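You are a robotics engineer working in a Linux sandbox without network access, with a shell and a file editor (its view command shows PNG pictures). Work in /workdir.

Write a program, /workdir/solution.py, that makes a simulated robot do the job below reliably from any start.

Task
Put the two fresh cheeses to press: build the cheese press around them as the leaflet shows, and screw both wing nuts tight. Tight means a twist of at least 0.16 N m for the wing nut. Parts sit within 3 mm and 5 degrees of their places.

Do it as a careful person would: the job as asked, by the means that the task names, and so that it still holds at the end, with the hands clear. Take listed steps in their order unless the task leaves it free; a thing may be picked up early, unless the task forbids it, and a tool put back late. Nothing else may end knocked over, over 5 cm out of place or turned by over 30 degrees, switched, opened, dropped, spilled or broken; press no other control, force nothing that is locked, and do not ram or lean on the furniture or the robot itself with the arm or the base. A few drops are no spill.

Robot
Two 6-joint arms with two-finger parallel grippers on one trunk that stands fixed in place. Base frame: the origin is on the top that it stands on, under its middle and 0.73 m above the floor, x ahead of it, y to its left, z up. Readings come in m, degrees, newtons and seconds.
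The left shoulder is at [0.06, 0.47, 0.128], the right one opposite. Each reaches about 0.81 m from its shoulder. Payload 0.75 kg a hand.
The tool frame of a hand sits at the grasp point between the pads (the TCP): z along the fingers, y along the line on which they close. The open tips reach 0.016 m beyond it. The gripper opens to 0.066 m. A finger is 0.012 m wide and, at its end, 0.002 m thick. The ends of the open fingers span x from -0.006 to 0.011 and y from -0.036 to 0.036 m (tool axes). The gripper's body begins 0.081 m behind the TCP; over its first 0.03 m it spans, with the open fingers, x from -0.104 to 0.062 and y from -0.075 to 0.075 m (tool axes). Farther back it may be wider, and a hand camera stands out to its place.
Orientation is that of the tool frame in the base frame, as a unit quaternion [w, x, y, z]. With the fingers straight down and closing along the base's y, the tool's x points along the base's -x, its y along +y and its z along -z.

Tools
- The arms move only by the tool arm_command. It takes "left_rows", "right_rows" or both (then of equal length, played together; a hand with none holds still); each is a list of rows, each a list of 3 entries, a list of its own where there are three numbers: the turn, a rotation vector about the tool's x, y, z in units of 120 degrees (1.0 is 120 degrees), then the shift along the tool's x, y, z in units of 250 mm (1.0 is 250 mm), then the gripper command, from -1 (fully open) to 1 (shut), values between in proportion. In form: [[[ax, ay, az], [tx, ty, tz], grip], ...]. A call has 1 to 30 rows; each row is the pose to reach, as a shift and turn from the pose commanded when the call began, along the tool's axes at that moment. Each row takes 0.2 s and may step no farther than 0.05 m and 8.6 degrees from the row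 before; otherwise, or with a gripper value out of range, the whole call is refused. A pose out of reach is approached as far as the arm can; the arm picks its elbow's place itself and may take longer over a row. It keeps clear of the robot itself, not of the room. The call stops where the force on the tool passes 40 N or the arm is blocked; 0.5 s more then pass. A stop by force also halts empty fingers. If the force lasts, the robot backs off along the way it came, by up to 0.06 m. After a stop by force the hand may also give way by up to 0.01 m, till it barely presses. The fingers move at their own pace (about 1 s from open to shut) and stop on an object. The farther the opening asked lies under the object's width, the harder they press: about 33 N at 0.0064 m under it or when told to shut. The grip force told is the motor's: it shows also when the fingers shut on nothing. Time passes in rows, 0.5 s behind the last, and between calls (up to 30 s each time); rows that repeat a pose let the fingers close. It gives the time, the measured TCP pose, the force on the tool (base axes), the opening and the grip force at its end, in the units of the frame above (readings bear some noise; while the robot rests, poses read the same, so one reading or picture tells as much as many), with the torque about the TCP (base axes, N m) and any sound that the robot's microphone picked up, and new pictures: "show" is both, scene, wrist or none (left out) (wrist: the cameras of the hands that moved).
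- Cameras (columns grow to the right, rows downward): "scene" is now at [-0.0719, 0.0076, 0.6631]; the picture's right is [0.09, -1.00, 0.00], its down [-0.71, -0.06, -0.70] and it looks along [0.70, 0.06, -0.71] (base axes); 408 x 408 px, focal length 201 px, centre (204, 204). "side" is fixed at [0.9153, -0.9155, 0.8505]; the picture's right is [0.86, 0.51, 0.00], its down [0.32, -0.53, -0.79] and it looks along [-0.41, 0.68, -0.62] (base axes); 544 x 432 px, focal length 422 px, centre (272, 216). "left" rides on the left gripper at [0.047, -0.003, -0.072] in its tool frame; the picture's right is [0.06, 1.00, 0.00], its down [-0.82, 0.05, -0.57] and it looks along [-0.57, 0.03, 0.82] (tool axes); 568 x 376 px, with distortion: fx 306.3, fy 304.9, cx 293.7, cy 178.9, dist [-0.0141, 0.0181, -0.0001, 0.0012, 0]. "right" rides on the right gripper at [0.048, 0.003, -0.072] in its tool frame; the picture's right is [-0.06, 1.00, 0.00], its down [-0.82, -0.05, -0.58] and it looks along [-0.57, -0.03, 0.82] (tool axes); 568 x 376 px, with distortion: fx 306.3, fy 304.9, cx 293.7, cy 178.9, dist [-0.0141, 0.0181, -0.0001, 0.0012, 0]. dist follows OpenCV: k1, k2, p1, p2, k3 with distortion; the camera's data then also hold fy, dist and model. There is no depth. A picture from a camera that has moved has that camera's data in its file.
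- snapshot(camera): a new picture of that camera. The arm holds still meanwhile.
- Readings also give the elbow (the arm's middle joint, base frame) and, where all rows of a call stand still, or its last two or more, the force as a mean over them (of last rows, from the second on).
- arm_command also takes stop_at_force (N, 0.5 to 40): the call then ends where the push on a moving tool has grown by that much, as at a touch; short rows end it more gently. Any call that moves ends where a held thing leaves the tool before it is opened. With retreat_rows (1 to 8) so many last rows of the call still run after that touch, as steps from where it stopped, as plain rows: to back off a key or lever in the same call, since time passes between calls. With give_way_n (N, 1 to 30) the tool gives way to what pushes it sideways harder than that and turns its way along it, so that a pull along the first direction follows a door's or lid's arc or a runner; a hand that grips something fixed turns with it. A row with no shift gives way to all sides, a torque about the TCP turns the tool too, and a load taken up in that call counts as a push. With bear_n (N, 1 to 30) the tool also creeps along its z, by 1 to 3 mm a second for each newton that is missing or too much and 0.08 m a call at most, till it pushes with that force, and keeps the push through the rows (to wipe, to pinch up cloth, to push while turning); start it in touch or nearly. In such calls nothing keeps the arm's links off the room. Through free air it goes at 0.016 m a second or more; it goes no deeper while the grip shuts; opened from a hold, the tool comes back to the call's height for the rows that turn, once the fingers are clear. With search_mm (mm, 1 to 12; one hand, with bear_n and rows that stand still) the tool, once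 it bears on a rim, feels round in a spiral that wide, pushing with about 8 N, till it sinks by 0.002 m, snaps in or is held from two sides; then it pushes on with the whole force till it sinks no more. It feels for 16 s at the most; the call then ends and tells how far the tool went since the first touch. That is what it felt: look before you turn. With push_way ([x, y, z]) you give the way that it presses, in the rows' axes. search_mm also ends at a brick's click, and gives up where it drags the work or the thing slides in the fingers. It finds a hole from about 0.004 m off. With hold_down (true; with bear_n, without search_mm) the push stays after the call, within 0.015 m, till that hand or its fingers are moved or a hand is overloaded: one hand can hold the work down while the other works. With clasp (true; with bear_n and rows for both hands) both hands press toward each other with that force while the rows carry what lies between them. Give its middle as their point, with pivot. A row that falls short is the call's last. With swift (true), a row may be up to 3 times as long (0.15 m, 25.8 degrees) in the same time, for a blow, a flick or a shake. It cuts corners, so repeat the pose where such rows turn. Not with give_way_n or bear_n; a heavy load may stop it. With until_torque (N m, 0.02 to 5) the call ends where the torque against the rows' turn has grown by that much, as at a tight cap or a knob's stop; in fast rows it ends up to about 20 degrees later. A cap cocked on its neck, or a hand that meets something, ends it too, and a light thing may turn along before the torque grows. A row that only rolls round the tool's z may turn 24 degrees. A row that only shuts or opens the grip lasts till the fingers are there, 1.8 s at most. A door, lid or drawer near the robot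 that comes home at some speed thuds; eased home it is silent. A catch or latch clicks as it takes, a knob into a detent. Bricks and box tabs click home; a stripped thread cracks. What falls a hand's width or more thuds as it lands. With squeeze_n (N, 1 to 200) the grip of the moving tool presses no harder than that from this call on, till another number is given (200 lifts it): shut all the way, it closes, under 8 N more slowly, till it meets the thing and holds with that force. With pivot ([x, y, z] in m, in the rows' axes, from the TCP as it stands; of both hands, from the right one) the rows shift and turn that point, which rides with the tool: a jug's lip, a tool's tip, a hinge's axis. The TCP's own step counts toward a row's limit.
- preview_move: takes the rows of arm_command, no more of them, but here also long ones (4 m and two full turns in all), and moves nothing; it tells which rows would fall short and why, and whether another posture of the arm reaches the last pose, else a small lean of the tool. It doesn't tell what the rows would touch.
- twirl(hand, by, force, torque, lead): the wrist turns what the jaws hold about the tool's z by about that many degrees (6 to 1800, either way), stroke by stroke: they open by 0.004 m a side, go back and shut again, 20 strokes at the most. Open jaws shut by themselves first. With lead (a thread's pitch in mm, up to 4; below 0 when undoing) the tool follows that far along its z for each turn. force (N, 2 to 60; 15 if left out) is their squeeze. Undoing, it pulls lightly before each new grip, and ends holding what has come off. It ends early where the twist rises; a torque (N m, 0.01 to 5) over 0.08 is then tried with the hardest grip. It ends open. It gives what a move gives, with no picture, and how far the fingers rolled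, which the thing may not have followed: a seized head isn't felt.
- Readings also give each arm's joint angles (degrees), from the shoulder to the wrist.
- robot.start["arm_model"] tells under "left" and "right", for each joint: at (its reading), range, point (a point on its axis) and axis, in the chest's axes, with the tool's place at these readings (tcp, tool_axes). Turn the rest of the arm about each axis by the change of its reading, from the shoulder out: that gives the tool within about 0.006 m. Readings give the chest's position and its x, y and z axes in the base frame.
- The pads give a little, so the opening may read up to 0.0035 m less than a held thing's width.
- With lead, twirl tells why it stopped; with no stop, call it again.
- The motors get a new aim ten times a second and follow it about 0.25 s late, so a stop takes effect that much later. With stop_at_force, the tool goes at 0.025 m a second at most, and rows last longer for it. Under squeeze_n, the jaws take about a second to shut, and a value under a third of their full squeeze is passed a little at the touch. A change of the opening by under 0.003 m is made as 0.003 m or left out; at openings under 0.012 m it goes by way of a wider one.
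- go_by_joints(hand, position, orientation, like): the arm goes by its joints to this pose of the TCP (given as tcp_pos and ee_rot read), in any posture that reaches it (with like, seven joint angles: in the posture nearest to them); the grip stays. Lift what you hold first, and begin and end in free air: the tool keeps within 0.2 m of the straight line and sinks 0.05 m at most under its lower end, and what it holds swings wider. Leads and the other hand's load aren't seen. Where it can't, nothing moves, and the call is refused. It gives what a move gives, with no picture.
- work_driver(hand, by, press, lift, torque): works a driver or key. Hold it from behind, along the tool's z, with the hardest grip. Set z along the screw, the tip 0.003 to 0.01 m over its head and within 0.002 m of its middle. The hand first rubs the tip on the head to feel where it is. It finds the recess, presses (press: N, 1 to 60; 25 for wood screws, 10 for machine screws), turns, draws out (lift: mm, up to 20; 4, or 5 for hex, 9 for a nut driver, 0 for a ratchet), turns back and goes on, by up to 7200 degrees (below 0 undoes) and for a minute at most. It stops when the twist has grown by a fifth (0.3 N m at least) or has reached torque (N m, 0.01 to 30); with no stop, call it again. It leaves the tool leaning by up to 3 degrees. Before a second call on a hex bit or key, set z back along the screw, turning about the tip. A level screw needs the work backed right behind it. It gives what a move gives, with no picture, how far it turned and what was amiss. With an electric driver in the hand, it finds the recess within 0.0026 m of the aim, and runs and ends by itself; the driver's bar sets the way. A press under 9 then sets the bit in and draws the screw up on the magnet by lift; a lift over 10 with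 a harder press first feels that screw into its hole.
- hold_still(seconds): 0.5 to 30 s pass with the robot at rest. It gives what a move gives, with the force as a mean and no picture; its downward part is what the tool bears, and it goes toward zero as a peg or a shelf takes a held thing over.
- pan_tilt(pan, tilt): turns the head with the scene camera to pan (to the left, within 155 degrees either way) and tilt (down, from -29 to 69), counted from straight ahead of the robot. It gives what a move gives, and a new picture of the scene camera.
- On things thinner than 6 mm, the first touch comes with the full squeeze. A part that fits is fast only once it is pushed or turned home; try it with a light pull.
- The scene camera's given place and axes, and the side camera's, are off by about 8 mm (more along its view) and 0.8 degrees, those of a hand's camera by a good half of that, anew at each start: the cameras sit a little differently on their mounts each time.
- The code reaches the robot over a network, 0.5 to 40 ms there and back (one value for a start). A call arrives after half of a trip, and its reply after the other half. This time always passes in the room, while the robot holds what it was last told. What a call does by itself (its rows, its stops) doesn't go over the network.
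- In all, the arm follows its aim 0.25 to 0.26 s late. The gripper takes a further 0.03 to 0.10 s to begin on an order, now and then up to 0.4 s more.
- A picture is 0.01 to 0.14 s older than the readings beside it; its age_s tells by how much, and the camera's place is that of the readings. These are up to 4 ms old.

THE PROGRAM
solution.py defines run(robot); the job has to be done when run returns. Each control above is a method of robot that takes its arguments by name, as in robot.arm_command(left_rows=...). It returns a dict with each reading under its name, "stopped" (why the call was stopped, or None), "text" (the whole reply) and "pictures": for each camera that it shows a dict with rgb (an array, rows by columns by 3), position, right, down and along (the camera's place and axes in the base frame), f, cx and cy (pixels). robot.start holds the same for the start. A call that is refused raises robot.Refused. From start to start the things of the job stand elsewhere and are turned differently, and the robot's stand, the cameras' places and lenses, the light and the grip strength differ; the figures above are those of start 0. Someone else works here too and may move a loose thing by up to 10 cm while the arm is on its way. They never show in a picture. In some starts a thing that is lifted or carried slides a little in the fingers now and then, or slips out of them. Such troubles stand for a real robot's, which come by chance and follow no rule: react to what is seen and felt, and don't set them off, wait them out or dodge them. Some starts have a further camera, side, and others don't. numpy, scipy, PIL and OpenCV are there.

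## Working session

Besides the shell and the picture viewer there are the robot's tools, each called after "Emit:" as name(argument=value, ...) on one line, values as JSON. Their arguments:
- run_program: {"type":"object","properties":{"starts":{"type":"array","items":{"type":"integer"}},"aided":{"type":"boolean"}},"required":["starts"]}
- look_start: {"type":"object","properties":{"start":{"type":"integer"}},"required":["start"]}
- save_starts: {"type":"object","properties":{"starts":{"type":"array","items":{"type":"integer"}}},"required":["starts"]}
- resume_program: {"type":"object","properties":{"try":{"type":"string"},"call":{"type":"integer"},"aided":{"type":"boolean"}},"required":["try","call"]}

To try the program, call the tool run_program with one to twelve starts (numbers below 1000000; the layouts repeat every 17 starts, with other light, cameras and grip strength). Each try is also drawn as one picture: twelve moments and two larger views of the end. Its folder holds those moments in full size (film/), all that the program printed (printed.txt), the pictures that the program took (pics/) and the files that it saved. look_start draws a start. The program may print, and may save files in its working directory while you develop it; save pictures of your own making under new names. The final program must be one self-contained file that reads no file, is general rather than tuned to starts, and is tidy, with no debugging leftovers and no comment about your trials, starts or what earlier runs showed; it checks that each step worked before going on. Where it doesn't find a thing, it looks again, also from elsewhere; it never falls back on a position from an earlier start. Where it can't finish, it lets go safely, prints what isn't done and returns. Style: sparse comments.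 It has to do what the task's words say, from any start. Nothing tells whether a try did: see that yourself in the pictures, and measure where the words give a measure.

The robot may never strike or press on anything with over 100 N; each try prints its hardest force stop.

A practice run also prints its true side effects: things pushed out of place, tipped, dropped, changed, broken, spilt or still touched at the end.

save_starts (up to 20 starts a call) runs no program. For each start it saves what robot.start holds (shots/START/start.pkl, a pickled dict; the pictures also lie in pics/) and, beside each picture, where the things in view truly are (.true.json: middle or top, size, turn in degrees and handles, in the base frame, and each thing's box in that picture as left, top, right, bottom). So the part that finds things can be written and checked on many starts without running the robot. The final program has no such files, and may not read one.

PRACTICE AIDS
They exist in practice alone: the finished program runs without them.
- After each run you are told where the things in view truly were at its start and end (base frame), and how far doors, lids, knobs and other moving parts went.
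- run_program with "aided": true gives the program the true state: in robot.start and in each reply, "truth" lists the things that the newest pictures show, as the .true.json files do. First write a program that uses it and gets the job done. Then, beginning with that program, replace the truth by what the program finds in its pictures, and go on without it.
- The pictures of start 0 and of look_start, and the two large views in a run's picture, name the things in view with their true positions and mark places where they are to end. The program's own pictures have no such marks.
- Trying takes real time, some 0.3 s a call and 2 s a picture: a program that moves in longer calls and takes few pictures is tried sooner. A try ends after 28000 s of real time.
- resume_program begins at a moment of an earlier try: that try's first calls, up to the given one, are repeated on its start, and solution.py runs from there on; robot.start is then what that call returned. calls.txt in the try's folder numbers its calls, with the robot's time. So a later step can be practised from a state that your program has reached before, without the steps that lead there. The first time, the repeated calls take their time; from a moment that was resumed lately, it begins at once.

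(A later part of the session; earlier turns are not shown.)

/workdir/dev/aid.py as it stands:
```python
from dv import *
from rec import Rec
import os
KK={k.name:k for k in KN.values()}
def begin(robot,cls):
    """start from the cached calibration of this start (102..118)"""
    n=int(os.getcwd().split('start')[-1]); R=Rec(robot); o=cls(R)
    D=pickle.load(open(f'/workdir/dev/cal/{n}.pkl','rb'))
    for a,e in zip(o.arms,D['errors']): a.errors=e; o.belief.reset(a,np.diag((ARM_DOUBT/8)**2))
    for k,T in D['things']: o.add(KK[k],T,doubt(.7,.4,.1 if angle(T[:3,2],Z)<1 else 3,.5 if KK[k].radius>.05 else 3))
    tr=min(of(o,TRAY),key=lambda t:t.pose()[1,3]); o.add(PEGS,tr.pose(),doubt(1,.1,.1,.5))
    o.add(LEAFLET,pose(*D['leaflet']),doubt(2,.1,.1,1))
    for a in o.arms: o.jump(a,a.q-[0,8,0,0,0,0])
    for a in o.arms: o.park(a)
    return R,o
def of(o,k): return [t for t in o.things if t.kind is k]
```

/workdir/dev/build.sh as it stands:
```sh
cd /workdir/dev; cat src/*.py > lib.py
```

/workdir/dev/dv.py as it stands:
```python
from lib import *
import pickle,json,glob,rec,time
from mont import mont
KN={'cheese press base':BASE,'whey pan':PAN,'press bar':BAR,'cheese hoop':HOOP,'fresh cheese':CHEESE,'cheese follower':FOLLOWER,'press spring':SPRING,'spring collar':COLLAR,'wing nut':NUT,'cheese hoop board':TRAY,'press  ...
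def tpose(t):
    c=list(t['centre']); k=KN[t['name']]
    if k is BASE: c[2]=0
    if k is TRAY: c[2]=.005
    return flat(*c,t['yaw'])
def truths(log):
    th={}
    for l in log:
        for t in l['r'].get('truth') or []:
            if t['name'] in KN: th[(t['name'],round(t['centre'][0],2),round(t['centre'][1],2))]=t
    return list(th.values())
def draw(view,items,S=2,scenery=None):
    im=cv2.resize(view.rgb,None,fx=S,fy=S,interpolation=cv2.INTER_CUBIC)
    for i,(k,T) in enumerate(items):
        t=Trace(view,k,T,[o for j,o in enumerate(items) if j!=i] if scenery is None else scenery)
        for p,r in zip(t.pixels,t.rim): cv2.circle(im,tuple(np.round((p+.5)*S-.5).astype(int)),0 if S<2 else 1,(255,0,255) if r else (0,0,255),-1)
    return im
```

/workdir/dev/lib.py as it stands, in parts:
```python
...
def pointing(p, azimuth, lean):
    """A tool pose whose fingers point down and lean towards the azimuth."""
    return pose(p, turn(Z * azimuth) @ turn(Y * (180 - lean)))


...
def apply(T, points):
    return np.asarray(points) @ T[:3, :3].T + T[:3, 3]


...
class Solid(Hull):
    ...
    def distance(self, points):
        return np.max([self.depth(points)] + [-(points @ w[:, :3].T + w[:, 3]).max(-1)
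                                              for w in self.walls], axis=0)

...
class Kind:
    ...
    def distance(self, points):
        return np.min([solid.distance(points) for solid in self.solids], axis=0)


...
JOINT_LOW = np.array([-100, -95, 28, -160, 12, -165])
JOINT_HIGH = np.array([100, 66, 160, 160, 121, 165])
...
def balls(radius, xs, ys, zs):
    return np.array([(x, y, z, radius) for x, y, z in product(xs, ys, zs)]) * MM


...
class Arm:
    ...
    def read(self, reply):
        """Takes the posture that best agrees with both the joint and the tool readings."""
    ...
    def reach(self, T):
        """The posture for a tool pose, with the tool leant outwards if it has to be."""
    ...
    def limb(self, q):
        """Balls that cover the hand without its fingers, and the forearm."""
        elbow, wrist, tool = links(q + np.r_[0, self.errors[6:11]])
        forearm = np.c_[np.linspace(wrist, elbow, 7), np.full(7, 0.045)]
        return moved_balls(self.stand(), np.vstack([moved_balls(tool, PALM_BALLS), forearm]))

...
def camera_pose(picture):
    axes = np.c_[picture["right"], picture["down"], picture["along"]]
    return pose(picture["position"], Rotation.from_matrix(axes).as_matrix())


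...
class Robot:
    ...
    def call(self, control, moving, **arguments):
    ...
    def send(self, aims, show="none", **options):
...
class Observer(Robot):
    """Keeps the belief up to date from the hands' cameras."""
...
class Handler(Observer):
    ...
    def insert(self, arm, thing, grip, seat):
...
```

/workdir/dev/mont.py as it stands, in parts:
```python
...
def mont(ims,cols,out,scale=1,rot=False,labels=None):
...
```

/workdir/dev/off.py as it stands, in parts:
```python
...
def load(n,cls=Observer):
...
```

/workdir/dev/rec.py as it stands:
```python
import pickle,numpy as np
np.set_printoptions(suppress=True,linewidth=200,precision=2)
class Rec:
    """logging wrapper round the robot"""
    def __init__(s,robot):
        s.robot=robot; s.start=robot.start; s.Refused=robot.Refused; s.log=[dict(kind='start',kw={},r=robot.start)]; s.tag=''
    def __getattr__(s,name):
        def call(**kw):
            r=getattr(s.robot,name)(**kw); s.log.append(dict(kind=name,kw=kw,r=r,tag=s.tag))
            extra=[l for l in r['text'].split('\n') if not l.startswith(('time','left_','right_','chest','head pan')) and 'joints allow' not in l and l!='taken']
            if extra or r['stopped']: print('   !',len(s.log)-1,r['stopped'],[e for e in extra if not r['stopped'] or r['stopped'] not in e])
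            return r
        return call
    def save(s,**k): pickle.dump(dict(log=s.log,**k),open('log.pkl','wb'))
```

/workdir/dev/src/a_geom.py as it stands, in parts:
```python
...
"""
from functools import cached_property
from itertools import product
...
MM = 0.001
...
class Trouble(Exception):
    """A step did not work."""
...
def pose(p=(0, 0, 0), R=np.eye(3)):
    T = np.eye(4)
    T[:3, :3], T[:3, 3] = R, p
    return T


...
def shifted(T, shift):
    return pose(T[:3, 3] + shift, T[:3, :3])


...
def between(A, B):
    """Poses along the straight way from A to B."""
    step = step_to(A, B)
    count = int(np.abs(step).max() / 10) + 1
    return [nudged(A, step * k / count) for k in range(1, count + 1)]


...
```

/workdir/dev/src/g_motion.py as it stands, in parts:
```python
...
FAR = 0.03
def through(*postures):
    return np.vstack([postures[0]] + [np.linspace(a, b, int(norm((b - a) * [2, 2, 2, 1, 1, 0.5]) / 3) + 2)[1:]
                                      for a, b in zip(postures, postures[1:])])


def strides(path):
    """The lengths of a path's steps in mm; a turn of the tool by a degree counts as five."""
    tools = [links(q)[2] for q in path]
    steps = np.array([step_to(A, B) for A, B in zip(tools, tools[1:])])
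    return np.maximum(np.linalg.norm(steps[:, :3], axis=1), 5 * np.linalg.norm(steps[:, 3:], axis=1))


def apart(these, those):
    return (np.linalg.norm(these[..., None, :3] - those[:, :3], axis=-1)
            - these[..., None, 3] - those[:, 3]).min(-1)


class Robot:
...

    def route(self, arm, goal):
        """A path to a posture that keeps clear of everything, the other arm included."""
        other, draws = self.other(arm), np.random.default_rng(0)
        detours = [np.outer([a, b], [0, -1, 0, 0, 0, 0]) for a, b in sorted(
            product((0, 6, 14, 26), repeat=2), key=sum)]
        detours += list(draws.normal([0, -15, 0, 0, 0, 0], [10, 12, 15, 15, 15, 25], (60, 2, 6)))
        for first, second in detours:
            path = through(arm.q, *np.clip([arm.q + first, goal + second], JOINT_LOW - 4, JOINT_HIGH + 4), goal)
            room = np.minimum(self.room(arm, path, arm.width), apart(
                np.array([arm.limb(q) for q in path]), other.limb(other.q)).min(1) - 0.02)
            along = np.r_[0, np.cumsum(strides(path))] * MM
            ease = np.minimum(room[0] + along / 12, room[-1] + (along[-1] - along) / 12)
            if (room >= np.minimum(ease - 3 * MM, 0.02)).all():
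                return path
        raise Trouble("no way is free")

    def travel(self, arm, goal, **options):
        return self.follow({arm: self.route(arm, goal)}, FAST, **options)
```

Emit:
run_program(starts=[106], aided=true)

```text
start 106: the program crashed; ended at 70 s after 29 calls; force stops 0; side effects: cp tray is still touched; picture: runs/020_start106/film.png
truly, at the start (base frame, m): cheese press base middle [0.431, -0.056, 0.08], turned 114.0 degrees; whey pan middle [0.451, -0.408, 0.019], turned -173.0 degrees; press bar middle [0.49, -0.277, 0.019], turned -173.0 degrees; cheese hoop middle [0.641, 0.12, 0.032], turned -159.0 degrees; fresh cheese middle [0.548, 0.187, 0.025], turned -144.0 degrees; cheese follower middle [0.427, 0.2, 0.028], turned 90.0 degrees; press spring middle [0.63, -0.431, 0.025], turned 97.0 degrees; spring collar middle [0.624, -0.381, 0.015], turned 97.0 degrees; cheese hoop middle [0.681, 0.357, 0.03], turned 114.0 degrees; fresh cheese middle [0.533, 0.365, 0.025], turned -134.0 degrees; cheese follower middle [0.474, 0.276, 0.028], turned 154.0 degrees; press spring middle [0.53, -0.496, 0.009], turned 10.0 degrees; spring collar middle [0.572, -0.388, 0.015], turned 97.0 degrees; wing nut middle [0.592, -0.482, 0.008], turned 58.0 degrees; wing nut middle [0.566, -0.336, 0.021], turned 97.0 degrees; leaflet middle [0.183, 0.002, 0.133], turned 97.0 degrees
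truly, at the end (base frame, m): cheese press base middle [0.4, -0.029, 0.08], turned 90.0 degrees; whey pan middle [0.45, -0.407, 0.062], turned -173.0 degrees; press bar middle [0.49, -0.277, 0.019], turned -173.0 degrees; cheese hoop middle [0.641, 0.12, 0.032], turned -159.0 degrees; fresh cheese middle [0.548, 0.187, 0.025], turned -144.0 degrees; cheese follower middle [0.427, 0.2, 0.028], turned 90.0 degrees; press spring middle [0.63, -0.431, 0.025], turned 97.0 degrees; spring collar middle [0.624, -0.381, 0.015], turned 97.0 degrees; cheese hoop middle [0.681, 0.357, 0.03], turned 114.0 degrees; fresh cheese middle [0.533, 0.365, 0.025], turned -134.0 degrees; cheese follower middle [0.474, 0.276, 0.028], turned 154.0 degrees; press spring middle [0.53, -0.496, 0.009], turned 10.0 degrees; spring collar middle [0.572, -0.388, 0.015], turned 97.0 degrees; wing nut middle [0.592, -0.482, 0.008], turned 58.0 degrees; wing nut middle [0.566, -0.336, 0.021], turned 97.0 degrees; press bar board middle [0.5, -0.356, 0.009], turned 97.0 degrees
goal [ 0.4  -0.03] 90.0
   rod left 1.0323809523913503 10.000000000649868
   rod right 0.9523809523914577 0.00011459347208369784
   widths [0.0076, 0.0076]
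   rods [array([-0.58,  1.32,  1.23]), array([-1.38,  2.12,  2.4 ])]
   base [-0.42  0.8   0.02 -0.04 -0.12  0.18]
whey pan 21
   direct 1.5446305394138824 ('right', 0) 14 18
   picked whey pan w 2.3 m 0.69 [ 1.41 -0.01  0.21  0.05 -1.28 -0.22]
Traceback (most recent call last):
  File "solution.py", line 6, in run
    o.build()
    ~~~~~~~^^
  File "/workdir/dev/lib.py", line 1191, in build
    pan = self.fill(Seat(PAN, base, 0, 27, 4, 0, 1))
  File "/workdir/dev/lib.py", line 1183, in fill
    self.install(thing, seat)
    ~~~~~~~~~~~~^^^^^^^^^^^^^
  File "/workdir/dev/lib.py", line 1096, in install
    return self.insert(arm, thing, grip, seat)
           ~~~~~~~~~~~^^^^^^^^^^^^^^^^^^^^^^^^
  File "/workdir/dev/lib.py", line 1021, in insert
    reply = self.travel(arm, arm.reach(tool(seat.entry + 0.025)), show="wrist")
  File "/workdir/dev/lib.py", line 831, in travel
    return self.follow({arm: self.route(arm, goal)}, FAST, **options)
                             ~~~~~~~~~~^^^^^^^^^^^
  File "/workdir/dev/lib.py", line 828, in route
    raise Trouble("no way is free")
lib.Trouble: no way is free
```

```bash
cd /workdir/dev; python3 - <<'E'
p='src/g_motion.py'; s=open(p).read()
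a=s.index("    def route("); b=s.index("    def travel(")
s=s[:a]+'''    def exits(self, arm, q):
        """Short ways that lead up and away from a posture, with their lengths."""
        tool, ways = arm.pose(q), [(0, [q])]
        for height in (0.04, 0.09, 0.15):
            ways.append((height + 0.01, [q, np.maximum(q - [0, 150 * height, 0, 0, 0, 0], JOINT_LOW)]))
            with suppress(Trouble):
                ways.append((height, [q] + [arm.reach(T) for T in between(tool, shifted(tool, Z * height))]))
        return ways

    def route(self, arm, goal):
        """A path to a posture that keeps clear of everything, the other arm included."""
        other, draws = self.other(arm), np.random.default_rng(0)
        pairs = sorted(product(self.exits(arm, arm.q), self.exits(arm, goal)), key=lambda p: p[0][0] + p[1][0])
        ways = [out + back[::-1] for (_, out), (_, back) in pairs]
        for (_, out), (_, back) in pairs * 2:
            detour = (out[-1] + back[-1]) / 2 + draws.normal([0, -15, 0, 0, 0, 0], [12, 12, 15, 15, 15, 25])
            ways.append(out + [detour.clip(JOINT_LOW, JOINT_HIGH)] + back[::-1])
        best = (0, None)
        for count, way in enumerate(ways):
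            path = through(*way)
            room = np.minimum(self.room(arm, path, arm.width), apart(
                np.array([arm.limb(q) for q in path]), other.limb(other.q)).min(1) - 0.02)
            along = np.r_[0, np.cumsum(strides(path))] * MM
            eased = np.minimum(room[0] + along / 15, room[-1] + (along[-1] - along) / 15) - 3 * MM
            best = max(best, (room[room < eased].min(initial=FAR), path), key=lambda option: option[0])
            if best[0] > max(0.02 - count * 0.3 * MM, 0.006):
                return best[1]
        raise Trouble("no way is free")

'''+s[b:]
open(p,'w').write(s)
p='src/a_geom.py'; s=open(p).read()
s=s.replace("from functools","from contextlib import suppress\nfrom functools")
open(p,'w').write(s)
E
bash build.sh
```

```text
(no output)
```

Emit:
run_program(starts=[106], aided=true)

```text
start 106: the program crashed; ended at 185 s after 84 calls; force stops 0; side effects: cp hoop is still touched; press leaflet is still touched; picture: runs/021_start106/film.png
truly, at the start (base frame, m): cheese press base middle [0.431, -0.056, 0.08], turned 114.0 degrees; whey pan middle [0.451, -0.408, 0.019], turned -173.0 degrees; press bar middle [0.49, -0.277, 0.019], turned -173.0 degrees; cheese hoop middle [0.641, 0.12, 0.032], turned -159.0 degrees; fresh cheese middle [0.548, 0.187, 0.025], turned -144.0 degrees; cheese follower middle [0.427, 0.2, 0.028], turned 90.0 degrees; press spring middle [0.63, -0.431, 0.025], turned 97.0 degrees; spring collar middle [0.624, -0.381, 0.015], turned 97.0 degrees; cheese hoop middle [0.681, 0.357, 0.03], turned 114.0 degrees; fresh cheese middle [0.533, 0.365, 0.025], turned -134.0 degrees; cheese follower middle [0.474, 0.276, 0.028], turned 154.0 degrees; press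 spring middle [0.53, -0.496, 0.009], turned 10.0 degrees; spring collar middle [0.572, -0.388, 0.015], turned 97.0 degrees; wing nut middle [0.592, -0.482, 0.008], turned 58.0 degrees; wing nut middle [0.566, -0.336, 0.021], turned 97.0 degrees; leaflet middle [0.183, 0.002, 0.133], turned 97.0 degrees
truly, at the end (base frame, m): cheese press base middle [0.401, -0.03, 0.08], turned 91.0 degrees; whey pan middle [0.401, -0.025, 0.03], turned -89.0 degrees; press bar middle [0.49, -0.277, 0.019], turned -173.0 degrees; cheese hoop middle [0.404, -0.065, 0.049], turned -113.0 degrees; fresh cheese middle [0.548, 0.187, 0.025], turned -144.0 degrees; cheese follower middle [0.427, 0.2, 0.028], turned 90.0 degrees; press spring middle [0.63, -0.431, 0.025], turned 97.0 degrees; spring collar middle [0.624, -0.381, 0.015], turned 97.0 degrees; cheese hoop middle [0.681, 0.357, 0.03], turned 114.0 degrees; fresh cheese middle [0.533, 0.365, 0.025], turned -134.0 degrees; cheese follower middle [0.474, 0.276, 0.028], turned 154.0 degrees; press spring middle [0.53, -0.496, 0.009], turned 10.0 degrees; spring collar middle [0.572, -0.388, 0.015], turned 97.0 degrees; wing nut middle [0.592, -0.482, 0.008], turned 58.0 degrees; wing nut middle [0.566, -0.336, 0.021], turned 97.0 degrees; leaflet middle [0.177, 0.003, 0.133], turned 99.0 degrees
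0.76  6.    1.76  1.89 -0.1  -0.24]
   released 0.85 True [ 0.72  6.01  1.82  1.89  0.   -0.22]
hoop 41
   direct 1.9915128775822888 ('left', 40) 13 18
   picked hoop w 59.7 m 0.73 [-0.14  0.04  0.32  1.16 -0.15  0.79]
   hover [-0.04 -0.02  3.8  -0.22  0.17  0.27] {'whey': 0.67, 'hoop': 0.71}
   probe [ 0.52 -1.28  5.47 -0.14 -0.18 -0.06]
   seen  [-0.76 -0.76  5.36  0.23  0.1   0.4 ]
   hover [-0.7   0.72  2.77  0.19  0.2   0.21] {'whey': 0.61, 'hoop': 0.7}
   probe [-0.12 -0.15  5.33 -0.06 -0.54 -0.  ]
   seen  [-0.99  0.25  5.45  0.14  0.43 -1.86]
   hover [0.01 0.66 1.23 0.02 0.18 0.14] {'whey': 0.64, 'hoop': 0.71}
   probe [-0.41 -0.41  5.2   0.15 -0.45 -0.16]
   seen  [-0.84 -0.23  5.26  0.36  0.77 -0.43]
   hover [ 0.34 -0.36  2.42  0.25  0.16 -0.38] {'whey': 0.61, 'hoop': 0.77}
   probe [ 0.2  -0.16  5.17  0.28 -0.52 -0.39]
   seen  [-0.37 -0.13  5.29  0.55  1.8  -0.72]
   hover [ 0.72 -0.06  2.18 -0.01  0.08  0.05] {'whey': 0.66, 'hoop': 0.8}
   probe [ 0.43 -0.11  5.44 -0.03 -0.1   0.04]
   seen  [-0.07 -0.11  5.49  0.16  2.02  0.08]
   hover [ 0.71  0.21  1.71  0.06  0.12 -0.19] {'whey': 0.66, 'hoop': 0.79}
   probe [ 1.86 -0.03  5.81 -0.1  -0.42  0.02]
   seen  [ 1.51 -0.09  6.    0.23  2.95 -0.6 ]
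   hover [-0.92 -1.01  3.11 -0.06  0.25 -0.2 ] {'whey': 0.69, 'hoop': 0.74}
   probe [-0.19 -0.75  5.02 -0.05 -0.25 -0.19]
   seen  [-0.4  -0.64  5.25  0.38  0.85 -0.83]
   hover [ 0.56 -0.7   2.06 -0.07  0.07 -0.22] {'whey': 0.69, 'hoop': 0.73}
   probe [ 0.86 -0.11  5.47 -0.07 -0.65 -0.24]
   seen  [ 0.13 -0.14  5.66  0.03  1.48 -0.61]
Traceback (most recent call last):
  File "solution.py", line 6, in run
    o.build()
    ~~~~~~~^^
  File "/workdir/dev/lib.py", line 1207, in build
    hoops = [self.fill(Seat(HOOP, pan, x * right, 17, 4, 0, 1.6)) for x in (DISC_X, -DISC_X)]
             ~~~~~~~~~^^^^^^^^^^^^^^^^^^^^^^^^^^^^^^^^^^^^^^^^^^^
  File "/workdir/dev/lib.py", line 1197, in fill
    self.install(thing, seat)
    ~~~~~~~~~~~~^^^^^^^^^^^^^
  File "/workdir/dev/lib.py", line 1110, in install
    return self.insert(arm, thing, grip, seat)
           ~~~~~~~~~~~^^^^^^^^^^^^^^^^^^^^^^^^
  File "/workdir/dev/lib.py", line 1052, in insert
    raise Trouble(f"the {thing.kind.name} does not go in")
lib.Trouble: the hoop does not go in
```

```bash
cd /workdir/runs/021_start106; head -32 printed.txt; cd pics; ls *right.png *left.png | sort | tr '\n' ' '
```

```text
goal [ 0.4  -0.03] 90.0
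   rod left 1.0323809523913503 10.000000000649868
   rod right 0.9523809523914577 0.00011459347208369784
   widths [0.0076, 0.0076]
   rods [array([-1.05,  0.06,  2.29]), array([ 0.25, -0.36,  0.91])]
   base [-0.3  -0.4  -0.   -0.01 -0.13  0.74]
whey pan 18
   direct 1.5452203973678422 ('right', 0) 14 18
   picked whey pan w 2.3 m 0.70 [ 1.54 -0.09  0.25  0.01 -1.21 -0.21]
   hover [ 0.04  0.82  3.37  0.1  -0.07  0.15] {'pres': 0.89, 'whey': 0.72}
   probe [ 1.12  2.91  5.08  0.84 -0.45  0.14]
   seen  [ 1.1   1.36  5.51  1.31 -1.55  0.15]
   hover [ 0.48  0.49  3.6   0.08 -0.1   0.02] {'pres': 0.95, 'whey': 0.72}
   probe [ 1.12  2.91  3.36  0.65 -0.35 -0.  ]
   seen  [ 1.04  4.21  3.53  1.57 -0.47 -0.45]
   released 0.81 True [ 0.76  6.    1.76  1.89 -0.1  -0.24]
   released 0.85 True [ 0.72  6.01  1.82  1.89  0.   -0.22]
hoop 41
   direct 1.9915128775822888 ('left', 40) 13 18
   picked hoop w 59.7 m 0.73 [-0.14  0.04  0.32  1.16 -0.15  0.79]
   hover [-0.04 -0.02  3.8  -0.22  0.17  0.27] {'whey': 0.67, 'hoop': 0.71}
   probe [ 0.52 -1.28  5.47 -0.14 -0.18 -0.06]
   seen  [-0.76 -0.76  5.36  0.23  0.1   0.4 ]
   hover [-0.7   0.72  2.77  0.19  0.2   0.21] {'whey': 0.61, 'hoop': 0.7}
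   probe [-0.12 -0.15  5.33 -0.06 -0.54 -0.  ]
   seen  [-0.99  0.25  5.45  0.14  0.43 -1.86]
   hover [0.01 0.66 1.23 0.02 0.18 0.14] {'whey': 0.64, 'hoop': 0.71}
   probe [-0.41 -0.41  5.2   0.15 -0.45 -0.16]
   seen  [-0.84 -0.23  5.26  0.36  0.77 -0.43]
   hover [ 0.34 -0.36  2.42  0.25  0.16 -0.38] {'whey': 0.61, 'hoop': 0.77}
   probe [ 0.2  -0.16  5.17  0.28 -0.52 -0.39]
   seen  [-0.37 -0.13  5.29  0.55  1.8  -0.72]
000_left.png 000_right.png 008_left.png 009_left.png 013_right.png 015_right.png 023_left.png 024_right.png 029_right.png 030_right.png 037_right.png 038_right.png 040_right.png 045_right.png 046_right.png 051_right.png 054_right.png 055_right.png 060_left.png 062_left.png 068_left.png 069_left.png 071_left.png 073_left.png 074_left.png 079_left.png 080_left.png 085_left.png 086_left.png 088_left.png 089_left.png 091_left.png 092_left.png 095_left.png 096_left.png 104_left.png 105_left.png 109_left.png 
```

View /workdir/runs/021_start106/film.png

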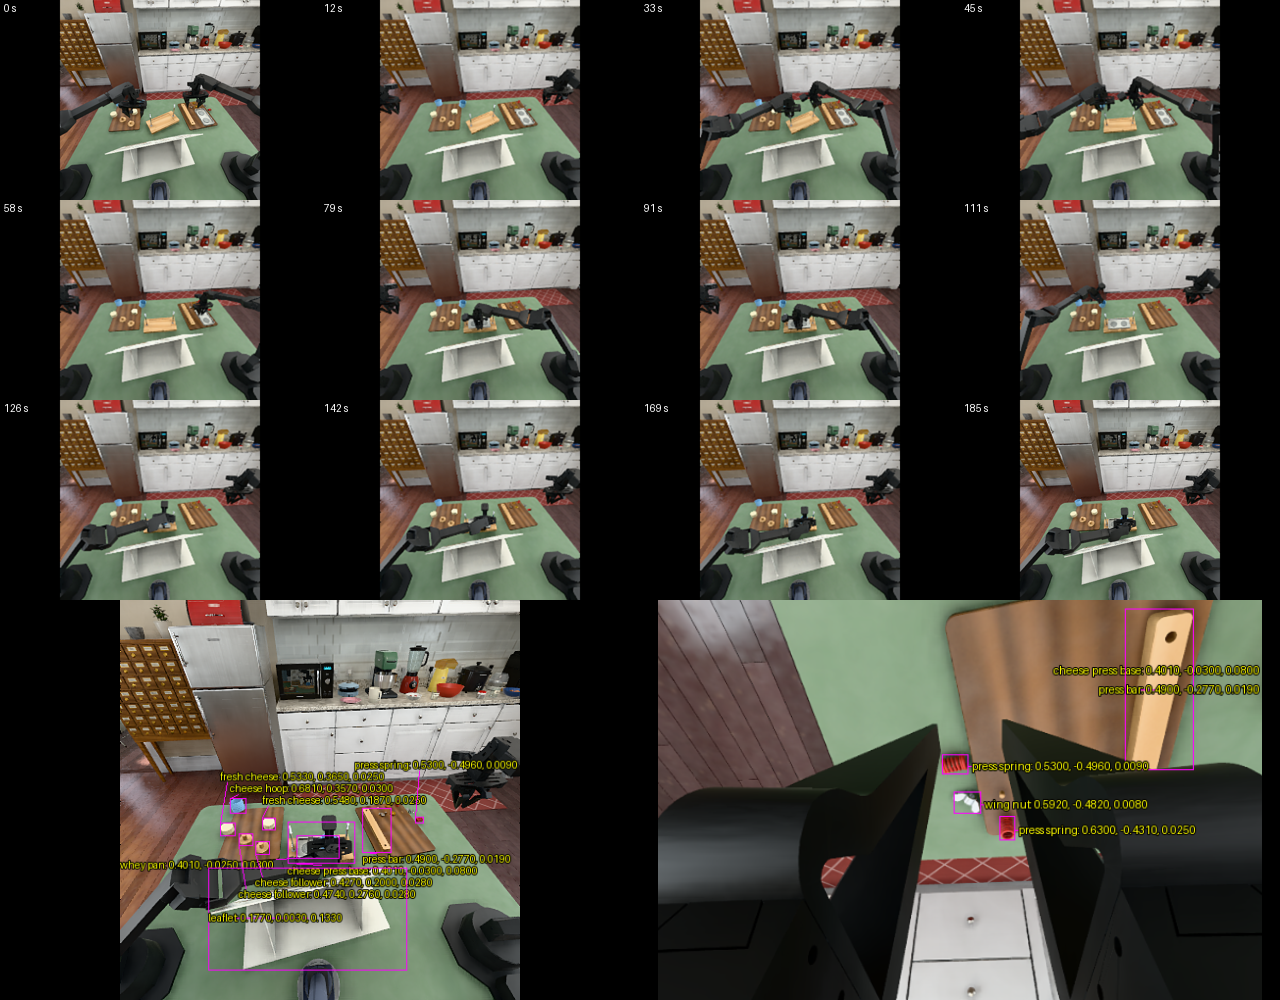

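```bash
cd /workdir/dev; cat > t31.py <<'E'
from off import *
log=pickle.load(open('/workdir/runs/021_start106/log.pkl','rb'))['log']
class C: start=log[0]['r']
o=Observer(C); D=pickle.load(open('cal/106.pkl','rb'))
for a,e in zip(o.arms,D['errors']): a.errors=e
L=pose(*D['leaflet']); a=o.left
for i in range(42,len(log),2):
    r=log[i]['r']; a.read(r); b=a.limb(a.q); loc=apply(inv(L),b[:,:3]); g=LEAFLET.distance(loc)-b[:,3]
    lf=[(t['centre'],t['yaw']) for t in r.get('truth') or [] if t['name']=='leaflet']
    if i<60: print(i,a.q,'gap %.0f'%(g.min()*1e3),g.argmin(),'wrist',loc[-7]*1e3,'elbow',loc[-1]*1e3,lf)
print(log[0]['r']['pictures'].keys(),[t for t in log[0]['r']['truth'] if t['name']=='leaflet'])
E
python3 t31.py
cat > ../solution.py <<'E'
import sys; sys.path.insert(0,'/workdir/dev')
from aid import *
def run(robot):
    R,o=begin(robot,Builder); out=[]
    try:
        for a,s in ((o.right,-1),(o.left,1)):
            o.travel(a,a.reach(pointing((.06+.55*np.cos(np.radians(25)),s*(.47+.55*np.sin(np.radians(25))),.07),s*25,0)))
        A0={a:a.aim.copy() for a in o.arms}
        for d in np.r_[np.arange(0,1.6,.08),np.arange(1.6,-1.6,-.08),np.arange(-1.6,1.6,.08)]:
            r=o.send({a:[A0[a]+d*np.array([.5,1,.8,.5,.5,.5])] for a in o.arms})
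            out.append([np.r_[a.aim,a.q,r['time']] for a in o.arms])
        for k in range(5):
            r=o.call('hold_still',[],seconds=2); out.append([np.r_[a.aim,a.q,r['time']] for a in o.arms])
        np.save('sweep.npy',out)
    finally:
        R.save()
E
```

```text
42 [  0.12 -15.14 100.1   -0.21  89.87   0.1 ] gap 207 24 wrist [211.3  443.3  460.76] elbow [-85.29 480.17 434.81] []
44 [-32.61  41.23  53.59   3.69  54.97  13.29] gap 145 27 wrist [351.61 132.28 289.48] elbow [121.96 323.55 315.4 ] []
46 [-32.03  54.84  38.7    2.39  56.08  14.71] gap 137 27 wrist [384.01 112.8  233.78] elbow [152.05 302.07 253.01] []
48 [-32.03  54.83  39.91   2.41  55.18  14.68] gap 137 27 wrist [383.6  113.07 227.53] elbow [152.02 302.07 253.05] []
50 [-32.08  54.63  31.42   2.17  64.12  15.1 ] gap 137 27 wrist [383.34 112.79 274.03] elbow [151.54 302.19 254.06] []
52 [-67.85  48.19  52.98  38.52  62.3  -78.91] gap 30 27 wrist [ 79.75 -59.67 227.  ] elbow [  4.06 224.73 285.17] [([0.183, 0.002, 0.133], 97.0)]
54 [-68.07  49.12  52.47  39.41  62.29 -79.93] gap 27 27 wrist [ 78.14 -62.23 220.59] elbow [  3.68 222.06 280.88] [([0.183, 0.002, 0.133], 97.0)]
56 [-67.99  48.81  52.79  39.26  61.8  -79.89] gap 28 27 wrist [ 78.73 -61.21 221.98] elbow [  3.86 222.96 282.33] [([0.183, 0.002, 0.133], 97.0)]
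58 [-67.97  48.62  52.7   39.19  62.4  -79.63] gap 29 27 wrist [ 78.82 -60.97 224.28] elbow [  3.79 223.46 283.19] [([0.183, 0.002, 0.133], 97.0)]
dict_keys(['scene', 'right', 'left', 'side']) [{'name': 'leaflet', 'centre': [0.183, 0.002, 0.133], 'size': [0.42, 0.193, 0.265], 'yaw': 97.0, 'tilt': 0, 'foot_top_z': [0.0, 0.265]}]
```

Emit:
run_program(starts=[106], aided=true)

```text
start 106: the program ran to its end; ended at 104 s after 111 calls; force stops 0; side effects: none; picture: runs/022_start106/film.png
truly, at the start (base frame, m): cheese press base middle [0.431, -0.056, 0.08], turned 114.0 degrees; whey pan middle [0.451, -0.408, 0.019], turned -173.0 degrees; press bar middle [0.49, -0.277, 0.019], turned -173.0 degrees; cheese hoop middle [0.641, 0.12, 0.032], turned -159.0 degrees; fresh cheese middle [0.548, 0.187, 0.025], turned -144.0 degrees; cheese follower middle [0.427, 0.2, 0.028], turned 90.0 degrees; press spring middle [0.63, -0.431, 0.025], turned 97.0 degrees; spring collar middle [0.624, -0.381, 0.015], turned 97.0 degrees; cheese hoop middle [0.681, 0.357, 0.03], turned 114.0 degrees; fresh cheese middle [0.533, 0.365, 0.025], turned -134.0 degrees; cheese follower middle [0.474, 0.276, 0.028], turned 154.0 degrees; press spring middle [0.53, -0.496, 0.009], turned 10.0 degrees; spring collar middle [0.572, -0.388, 0.015], turned 97.0 degrees; wing nut middle [0.592, -0.482, 0.008], turned 58.0 degrees; wing nut middle [0.566, -0.336, 0.021], turned 97.0 degrees; leaflet middle [0.183, 0.002, 0.133], turned 97.0 degrees
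truly, at the end (base frame, m): cheese press base middle [0.431, -0.056, 0.08], turned 114.0 degrees; whey pan middle [0.451, -0.408, 0.019], turned -173.0 degrees; press bar middle [0.49, -0.277, 0.019], turned -173.0 degrees; cheese hoop middle [0.641, 0.12, 0.032], turned -159.0 degrees; fresh cheese middle [0.548, 0.187, 0.025], turned -144.0 degrees; cheese follower middle [0.427, 0.2, 0.028], turned 90.0 degrees; press spring middle [0.63, -0.431, 0.025], turned 97.0 degrees; spring collar middle [0.624, -0.381, 0.015], turned 97.0 degrees; cheese hoop middle [0.681, 0.357, 0.03], turned 114.0 degrees; fresh cheese middle [0.533, 0.365, 0.025], turned -134.0 degrees; cheese follower middle [0.474, 0.276, 0.028], turned 154.0 degrees; press spring middle [0.53, -0.496, 0.009], turned 10.0 degrees; spring collar middle [0.572, -0.388, 0.015], turned 97.0 degrees; wing nut middle [0.592, -0.482, 0.008], turned 58.0 degrees; wing nut middle [0.566, -0.336, 0.021], turned 97.0 degrees; press bar board middle [0.5, -0.356, 0.009], turned 97.0 degrees
```

```bash
cd /workdir/dev; sed -i 's/range(42,len(log),2)/range(50,len(log))/; s/if i<60: print/if lf: print/' t31.py; python3 t31.py | cut -c1-190; ls ../runs/021_start106/film; python3 - <<'E'
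import numpy as np,cv2
S=np.load('/workdir/runs/022_start106/sweep.npy'); im=np.full((600,1500,3),255,np.uint8)
for a in (0,1):
    for k,j in enumerate((0,1,2,3,4)):
        x=S[:,a,j]-S[0,a,j]; y=S[:,a,6+j]-S[0,a,6+j]; P=np.c_[150+300*k+x*85,150+300*a-y*85].astype(int)
        cv2.polylines(im,[P],False,(0,0,0),1)
        for p in P: cv2.circle(im,tuple(p),2,(0,0,255),-1)
cv2.imwrite('m.png',im); print(S[-7:,0,6:]-S[-7,0,6:])
E
```

```text
51 [-67.85  46.19  52.98  37.71  62.72 -75.73] gap 34 27 wrist [ 78.87 -56.05 246.41] elbow [  2.66 230.14 294.26] [([0.183, 0.002, 0.133], 97.0)]
52 [-67.85  48.19  52.98  38.52  62.3  -78.91] gap 30 27 wrist [ 79.75 -59.67 227.  ] elbow [  4.06 224.73 285.17] [([0.183, 0.002, 0.133], 97.0)]
53 [-68.01  48.69  52.29  38.88  62.92 -79.63] gap 28 27 wrist [ 78.64 -61.55 225.7 ] elbow [  3.69 223.25 282.88] [([0.183, 0.002, 0.133], 97.0)]
54 [-68.07  49.12  52.47  39.41  62.29 -79.93] gap 27 27 wrist [ 78.14 -62.23 220.59] elbow [  3.68 222.06 280.88] [([0.183, 0.002, 0.133], 97.0)]
55 [-67.98  48.82  53.    39.22  61.47 -79.38] gap 28 27 wrist [ 78.76 -60.99 220.72] elbow [  3.91 222.93 282.25] [([0.183, 0.002, 0.133], 97.0)]
56 [-67.99  48.81  52.79  39.26  61.8  -79.89] gap 28 27 wrist [ 78.73 -61.21 221.98] elbow [  3.86 222.96 282.33] [([0.183, 0.002, 0.133], 97.0)]
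57 [-67.97  48.42  53.48  39.5   61.7  -79.93] gap 29 27 wrist [ 78.59 -59.83 222.2 ] elbow [  3.7  224.   284.12] [([0.183, 0.002, 0.133], 97.0)]
58 [-67.97  48.62  52.7   39.19  62.4  -79.63] gap 29 27 wrist [ 78.82 -60.97 224.28] elbow [  3.79 223.46 283.19] [([0.183, 0.002, 0.133], 97.0)]
59 [-68.11  48.66  53.63  40.3   61.29 -80.74] gap 28 27 wrist [ 77.29 -60.4  219.05] elbow [  3.22 223.19 282.99] [([0.183, 0.002, 0.133], 97.0)]
60 [-68.6   49.55  51.26  40.61  63.38 -81.74] gap 24 27 wrist [ 73.67 -65.37 222.57] elbow [  1.6  220.35 278.89] [([0.183, 0.002, 0.133], 97.0)]
61 [-68.47  49.87  51.17  40.72  63.47 -81.78] gap 24 27 wrist [ 75.01 -65.64 219.92] elbow [  2.37 219.7  277.41] [([0.183, 0.002, 0.133], 97.0)]
62 [-68.42  49.81  51.5   40.52  63.3  -82.11] gap 25 27 wrist [ 75.4  -65.1  218.74] elbow [  2.58 219.9  277.65] [([0.183, 0.002, 0.133], 97.0)]
63 [-68.31  49.65  51.52  40.61  63.46 -82.02] gap 25 27 wrist [ 76.4  -64.57 220.24] elbow [  2.98 220.43 278.4 ] [([0.183, 0.002, 0.133], 97.0)]
64 [-68.54  49.82  51.88  41.47  63.03 -82.54] gap 24 27 wrist [ 74.1  -65.05 216.76] elbow [  2.01 219.73 277.62] [([0.183, 0.002, 0.133], 97.0)]
65 [-68.62  49.58  52.07  42.22  62.91 -83.09] gap 24 27 wrist [ 73.26 -64.66 218.15] elbow [  1.53 220.26 278.77] [([0.183, 0.002, 0.133], 97.0)]
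66 [-68.81  49.62  52.96  43.32  62.28 -84.22] gap 24 27 wrist [ 71.15 -64.24 213.24] elbow [  0.67 219.95 278.6 ] [([0.183, 0.002, 0.133], 97.0)]
67 [-69.11  49.37  53.4   45.24  62.3  -86.4 ] gap 23 27 wrist [ 68.16 -64.09 213.42] elbow [ -0.8  220.24 279.75] [([0.183, 0.002, 0.133], 97.0)]
68 [-69.22  49.33  53.9   45.7   61.97 -86.89] gap 23 27 wrist [ 66.94 -63.72 211.32] elbow [ -1.33 220.24 279.96] [([0.183, 0.002, 0.133], 97.0)]
69 [-69.29  49.44  54.3   46.1   61.62 -87.46] gap 22 27 wrist [ 66.16 -63.56 208.13] elbow [ -1.59 219.86 279.42] [([0.182, 0.002, 0.133], 97.0)]
70 [-69.68  48.95  55.5   48.6   61.32 -89.42] gap 22 27 wrist [ 61.95 -62.31 206.82] elbow [ -3.63 220.7  281.7 ] [([0.182, 0.002, 0.133], 98.0)]
71 [-69.77  48.92  56.01  49.09  60.81 -89.83] gap 21 27 wrist [ 60.99 -61.8  204.56] elbow [ -4.02 220.69 281.84] [([0.182, 0.002, 0.133], 98.0)]
72 [-69.81  49.21  56.13  49.9   60.61 -90.74] gap 21 27 wrist [ 60.58 -62.11 201.17] elbow [ -4.07 219.9  280.5 ] [([0.181, 0.002, 0.133], 98.0)]
73 [-70.56  48.72  57.81  53.81  60.62 -94.6 ] gap 19 27 wrist [ 52.84 -60.75 197.46] elbow [ -7.71 220.41 282.8 ] [([0.18, 0.003, 0.133], 98.0)]
74 [-70.66  48.98  57.92  53.91  60.82 -94.59] gap 18 27 wrist [ 51.93 -61.09 194.43] elbow [ -8.01 219.64 281.59] [([0.179, 0.003, 0.133], 98.0)]
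75 [-70.71  49.    57.52  54.21  60.41 -94.8 ] gap 18 27 wrist [ 51.54 -61.81 196.28] elbow [ -8.25 219.54 281.52] [([0.179, 0.003, 0.133], 98.0)]
76 [-70.82  48.97  58.2   54.19  60.83 -94.82] gap 17 27 wrist [ 50.28 -60.99 193.1 ] elbow [ -8.76 219.5  281.64] [([0.179, 0.003, 0.133], 99.0)]
77 [-70.82  48.97  57.57  54.21  60.5  -94.72] gap 17 27 wrist [ 50.52 -61.91 196.3 ] elbow [ -8.75 219.52 281.66] [([0.179, 0.003, 0.133], 99.0)]
78 [-70.82  48.94  58.    54.14  61.   -94.78] gap 17 27 wrist [ 50.37 -61.25 194.39] elbow [ -8.76 219.59 281.78] [([0.179, 0.003, 0.133], 99.0)]
79 [-70.82  48.93  57.63  53.77  60.62 -94.32] gap 17 27 wrist [ 50.5  -61.77 196.4 ] elbow [ -8.77 219.63 281.86] [([0.179, 0.003, 0.133], 99.0)]
80 [-70.86  49.24  58.12  54.69  60.22 -95.33] gap 17 27 wrist [ 50.   -61.47 190.93] elbow [ -8.78 218.78 280.41] [([0.178, 0.003, 0.133], 99.0)]
81 [-70.94  48.89  58.08  55.3   60.98 -96.22] gap 17 27 wrist [ 49.18 -61.32 194.46] elbow [ -9.34 219.59 282.01] [([0.178, 0.003, 0.133], 99.0)]
82 [-70.98  49.25  58.04  55.59  60.93 -96.5 ] gap 16 27 wrist [ 48.89 -61.84 191.28] elbow [ -9.33 218.64 280.38] [([0.178, 0.003, 0.133], 99.0)]
83 [-71.    49.27  57.99  55.61  60.62 -96.49] gap 16 27 wrist [ 48.76 -61.97 191.31] elbow [ -9.39 218.57 280.27] [([0.178, 0.003, 0.133], 99.0)]
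84 [-71.12  49.36  58.75  56.82  60.26 -97.72] gap 13 21 wrist [ 47.38 -61.12 186.64] elbow [ -9.89 218.22 279.86] [([0.177, 0.003, 0.133], 99.0)]
dict_keys(['scene', 'right', 'left', 'side']) [{'name': 'leaflet', 'centre': [0.183, 0.002, 0.133], 'size': [0.42, 0.193, 0.265], 'yaw': 97.0, 'tilt': 0, 'foot_top_z': [0.0, 0.265]}]
00_0s.png
01_12s.png
02_33s.png
03_45s.png
04_58s.png
05_79s.png
06_91s.png
07_111s.png
08_126s.png
09_142s.png
10_169s.png
11_185s.png
[[ 0.00000000e+00  0.00000000e+00  0.00000000e+00  0.00000000e+00
   0.00000000e+00  0.00000000e+00  0.00000000e+00]
 [ 1.41111195e-01  2.63238871e-02  2.20026607e-01  1.52314581e-02
  -2.80771508e-01  1.16948376e-01  8.00000000e-01]
 [ 1.51157866e-01  1.75775140e-01  2.17434467e-01  8.40242719e-02
   2.50935018e-01  1.17178877e-01  3.30000000e+00]
 [ 1.78864014e-01  2.07384705e-01  1.49993401e-01  7.35450170e-02
   2.40519222e-01  1.88241466e-01  5.80000000e+00]
 [ 2.02283487e-01  2.26028464e-01  1.32114481e-01  6.02412765e-02
   2.20407673e-01  1.98403945e-01  8.40000000e+00]
 [ 1.98681966e-01  3.03394502e-01 -1.05547813e-02  5.89101385e-02
   2.89189560e-01  1.96791433e-01  1.09000000e+01]
 [ 2.14281789e-01  3.16973177e-01 -1.84994314e-02  6.42366061e-02
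   2.76719131e-01  2.02970682e-01  1.34000000e+01]]
```

View /workdir/dev/m.png

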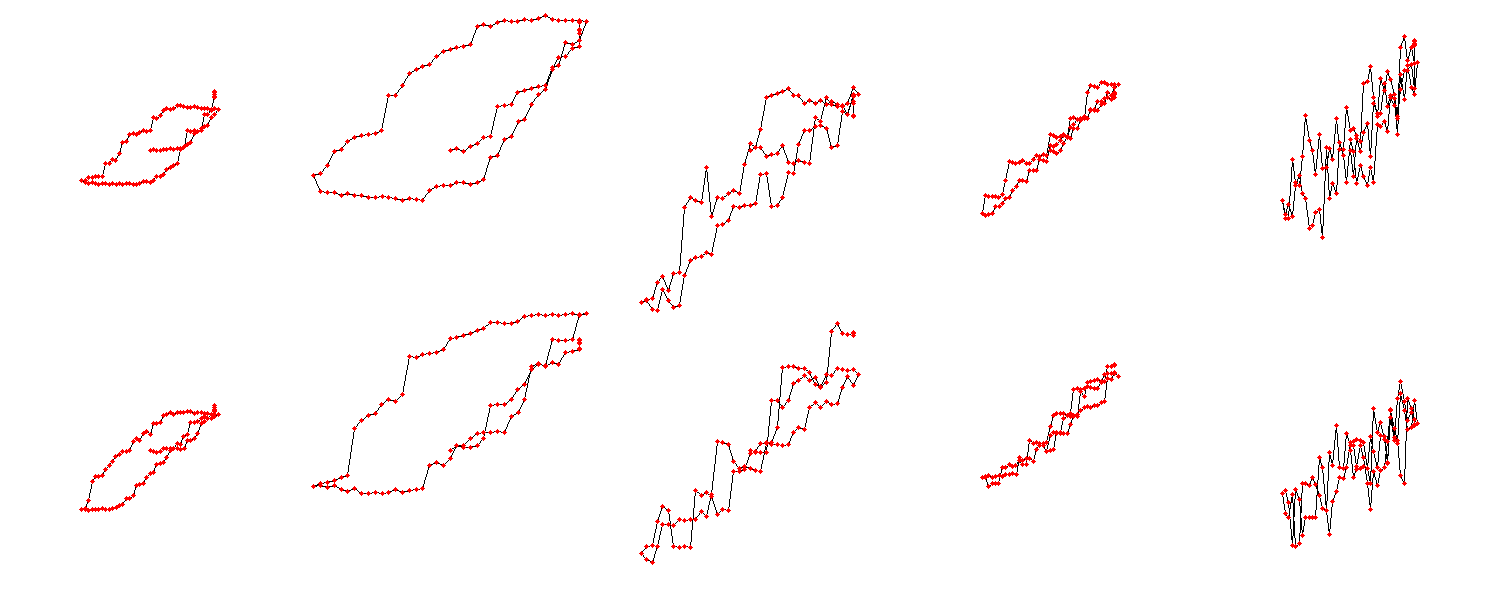

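```bash
cd /workdir/dev; cat > t32.py <<'E'
from off import *
ims=[]
for n in (106,111,104):
    log=pickle.load(open(glob.glob(f'/workdir/runs/01[456]_start{n}/log.pkl')[0],'rb'))['log']; D=pickle.load(open(f'cal/{n}.pkl','rb')); L=pose(*D['leaflet'])
    for c in ('scene','side'):
        if c not in log[0]['r']['pictures']: continue
        p=log[0]['r']['pictures'][c]; C=inv(camera_pose(p)); S=3
        im=cv2.resize(p['rgb'],None,fx=S,fy=S,interpolation=cv2.INTER_CUBIC)
        def px(P): P=apply(C,P); return ((P[:,:2]/P[:,2:]*p['f']+[p['cx'],p['cy']])*S).astype(int)
        U=px(apply(L,LEAFLET.balls[:,:3]))
        for u in U: cv2.circle(im,tuple(u),2,(255,0,255),-1)
        for k,T in D['things']:
            if k=='tray':
                for u in px(apply(T,TRAY.balls[:,:3])): cv2.circle(im,tuple(u),1,(0,0,255),-1)
        c=U.mean(0).astype(int); im=np.pad(im,((300,300),(400,400),(0,0))); ims.append(im[c[1]+60:c[1]+520,c[0]+60:c[0]+740])
mont(ims[:4],2,'m.png')
E
python3 t32.py
```

```text
(no output)
```

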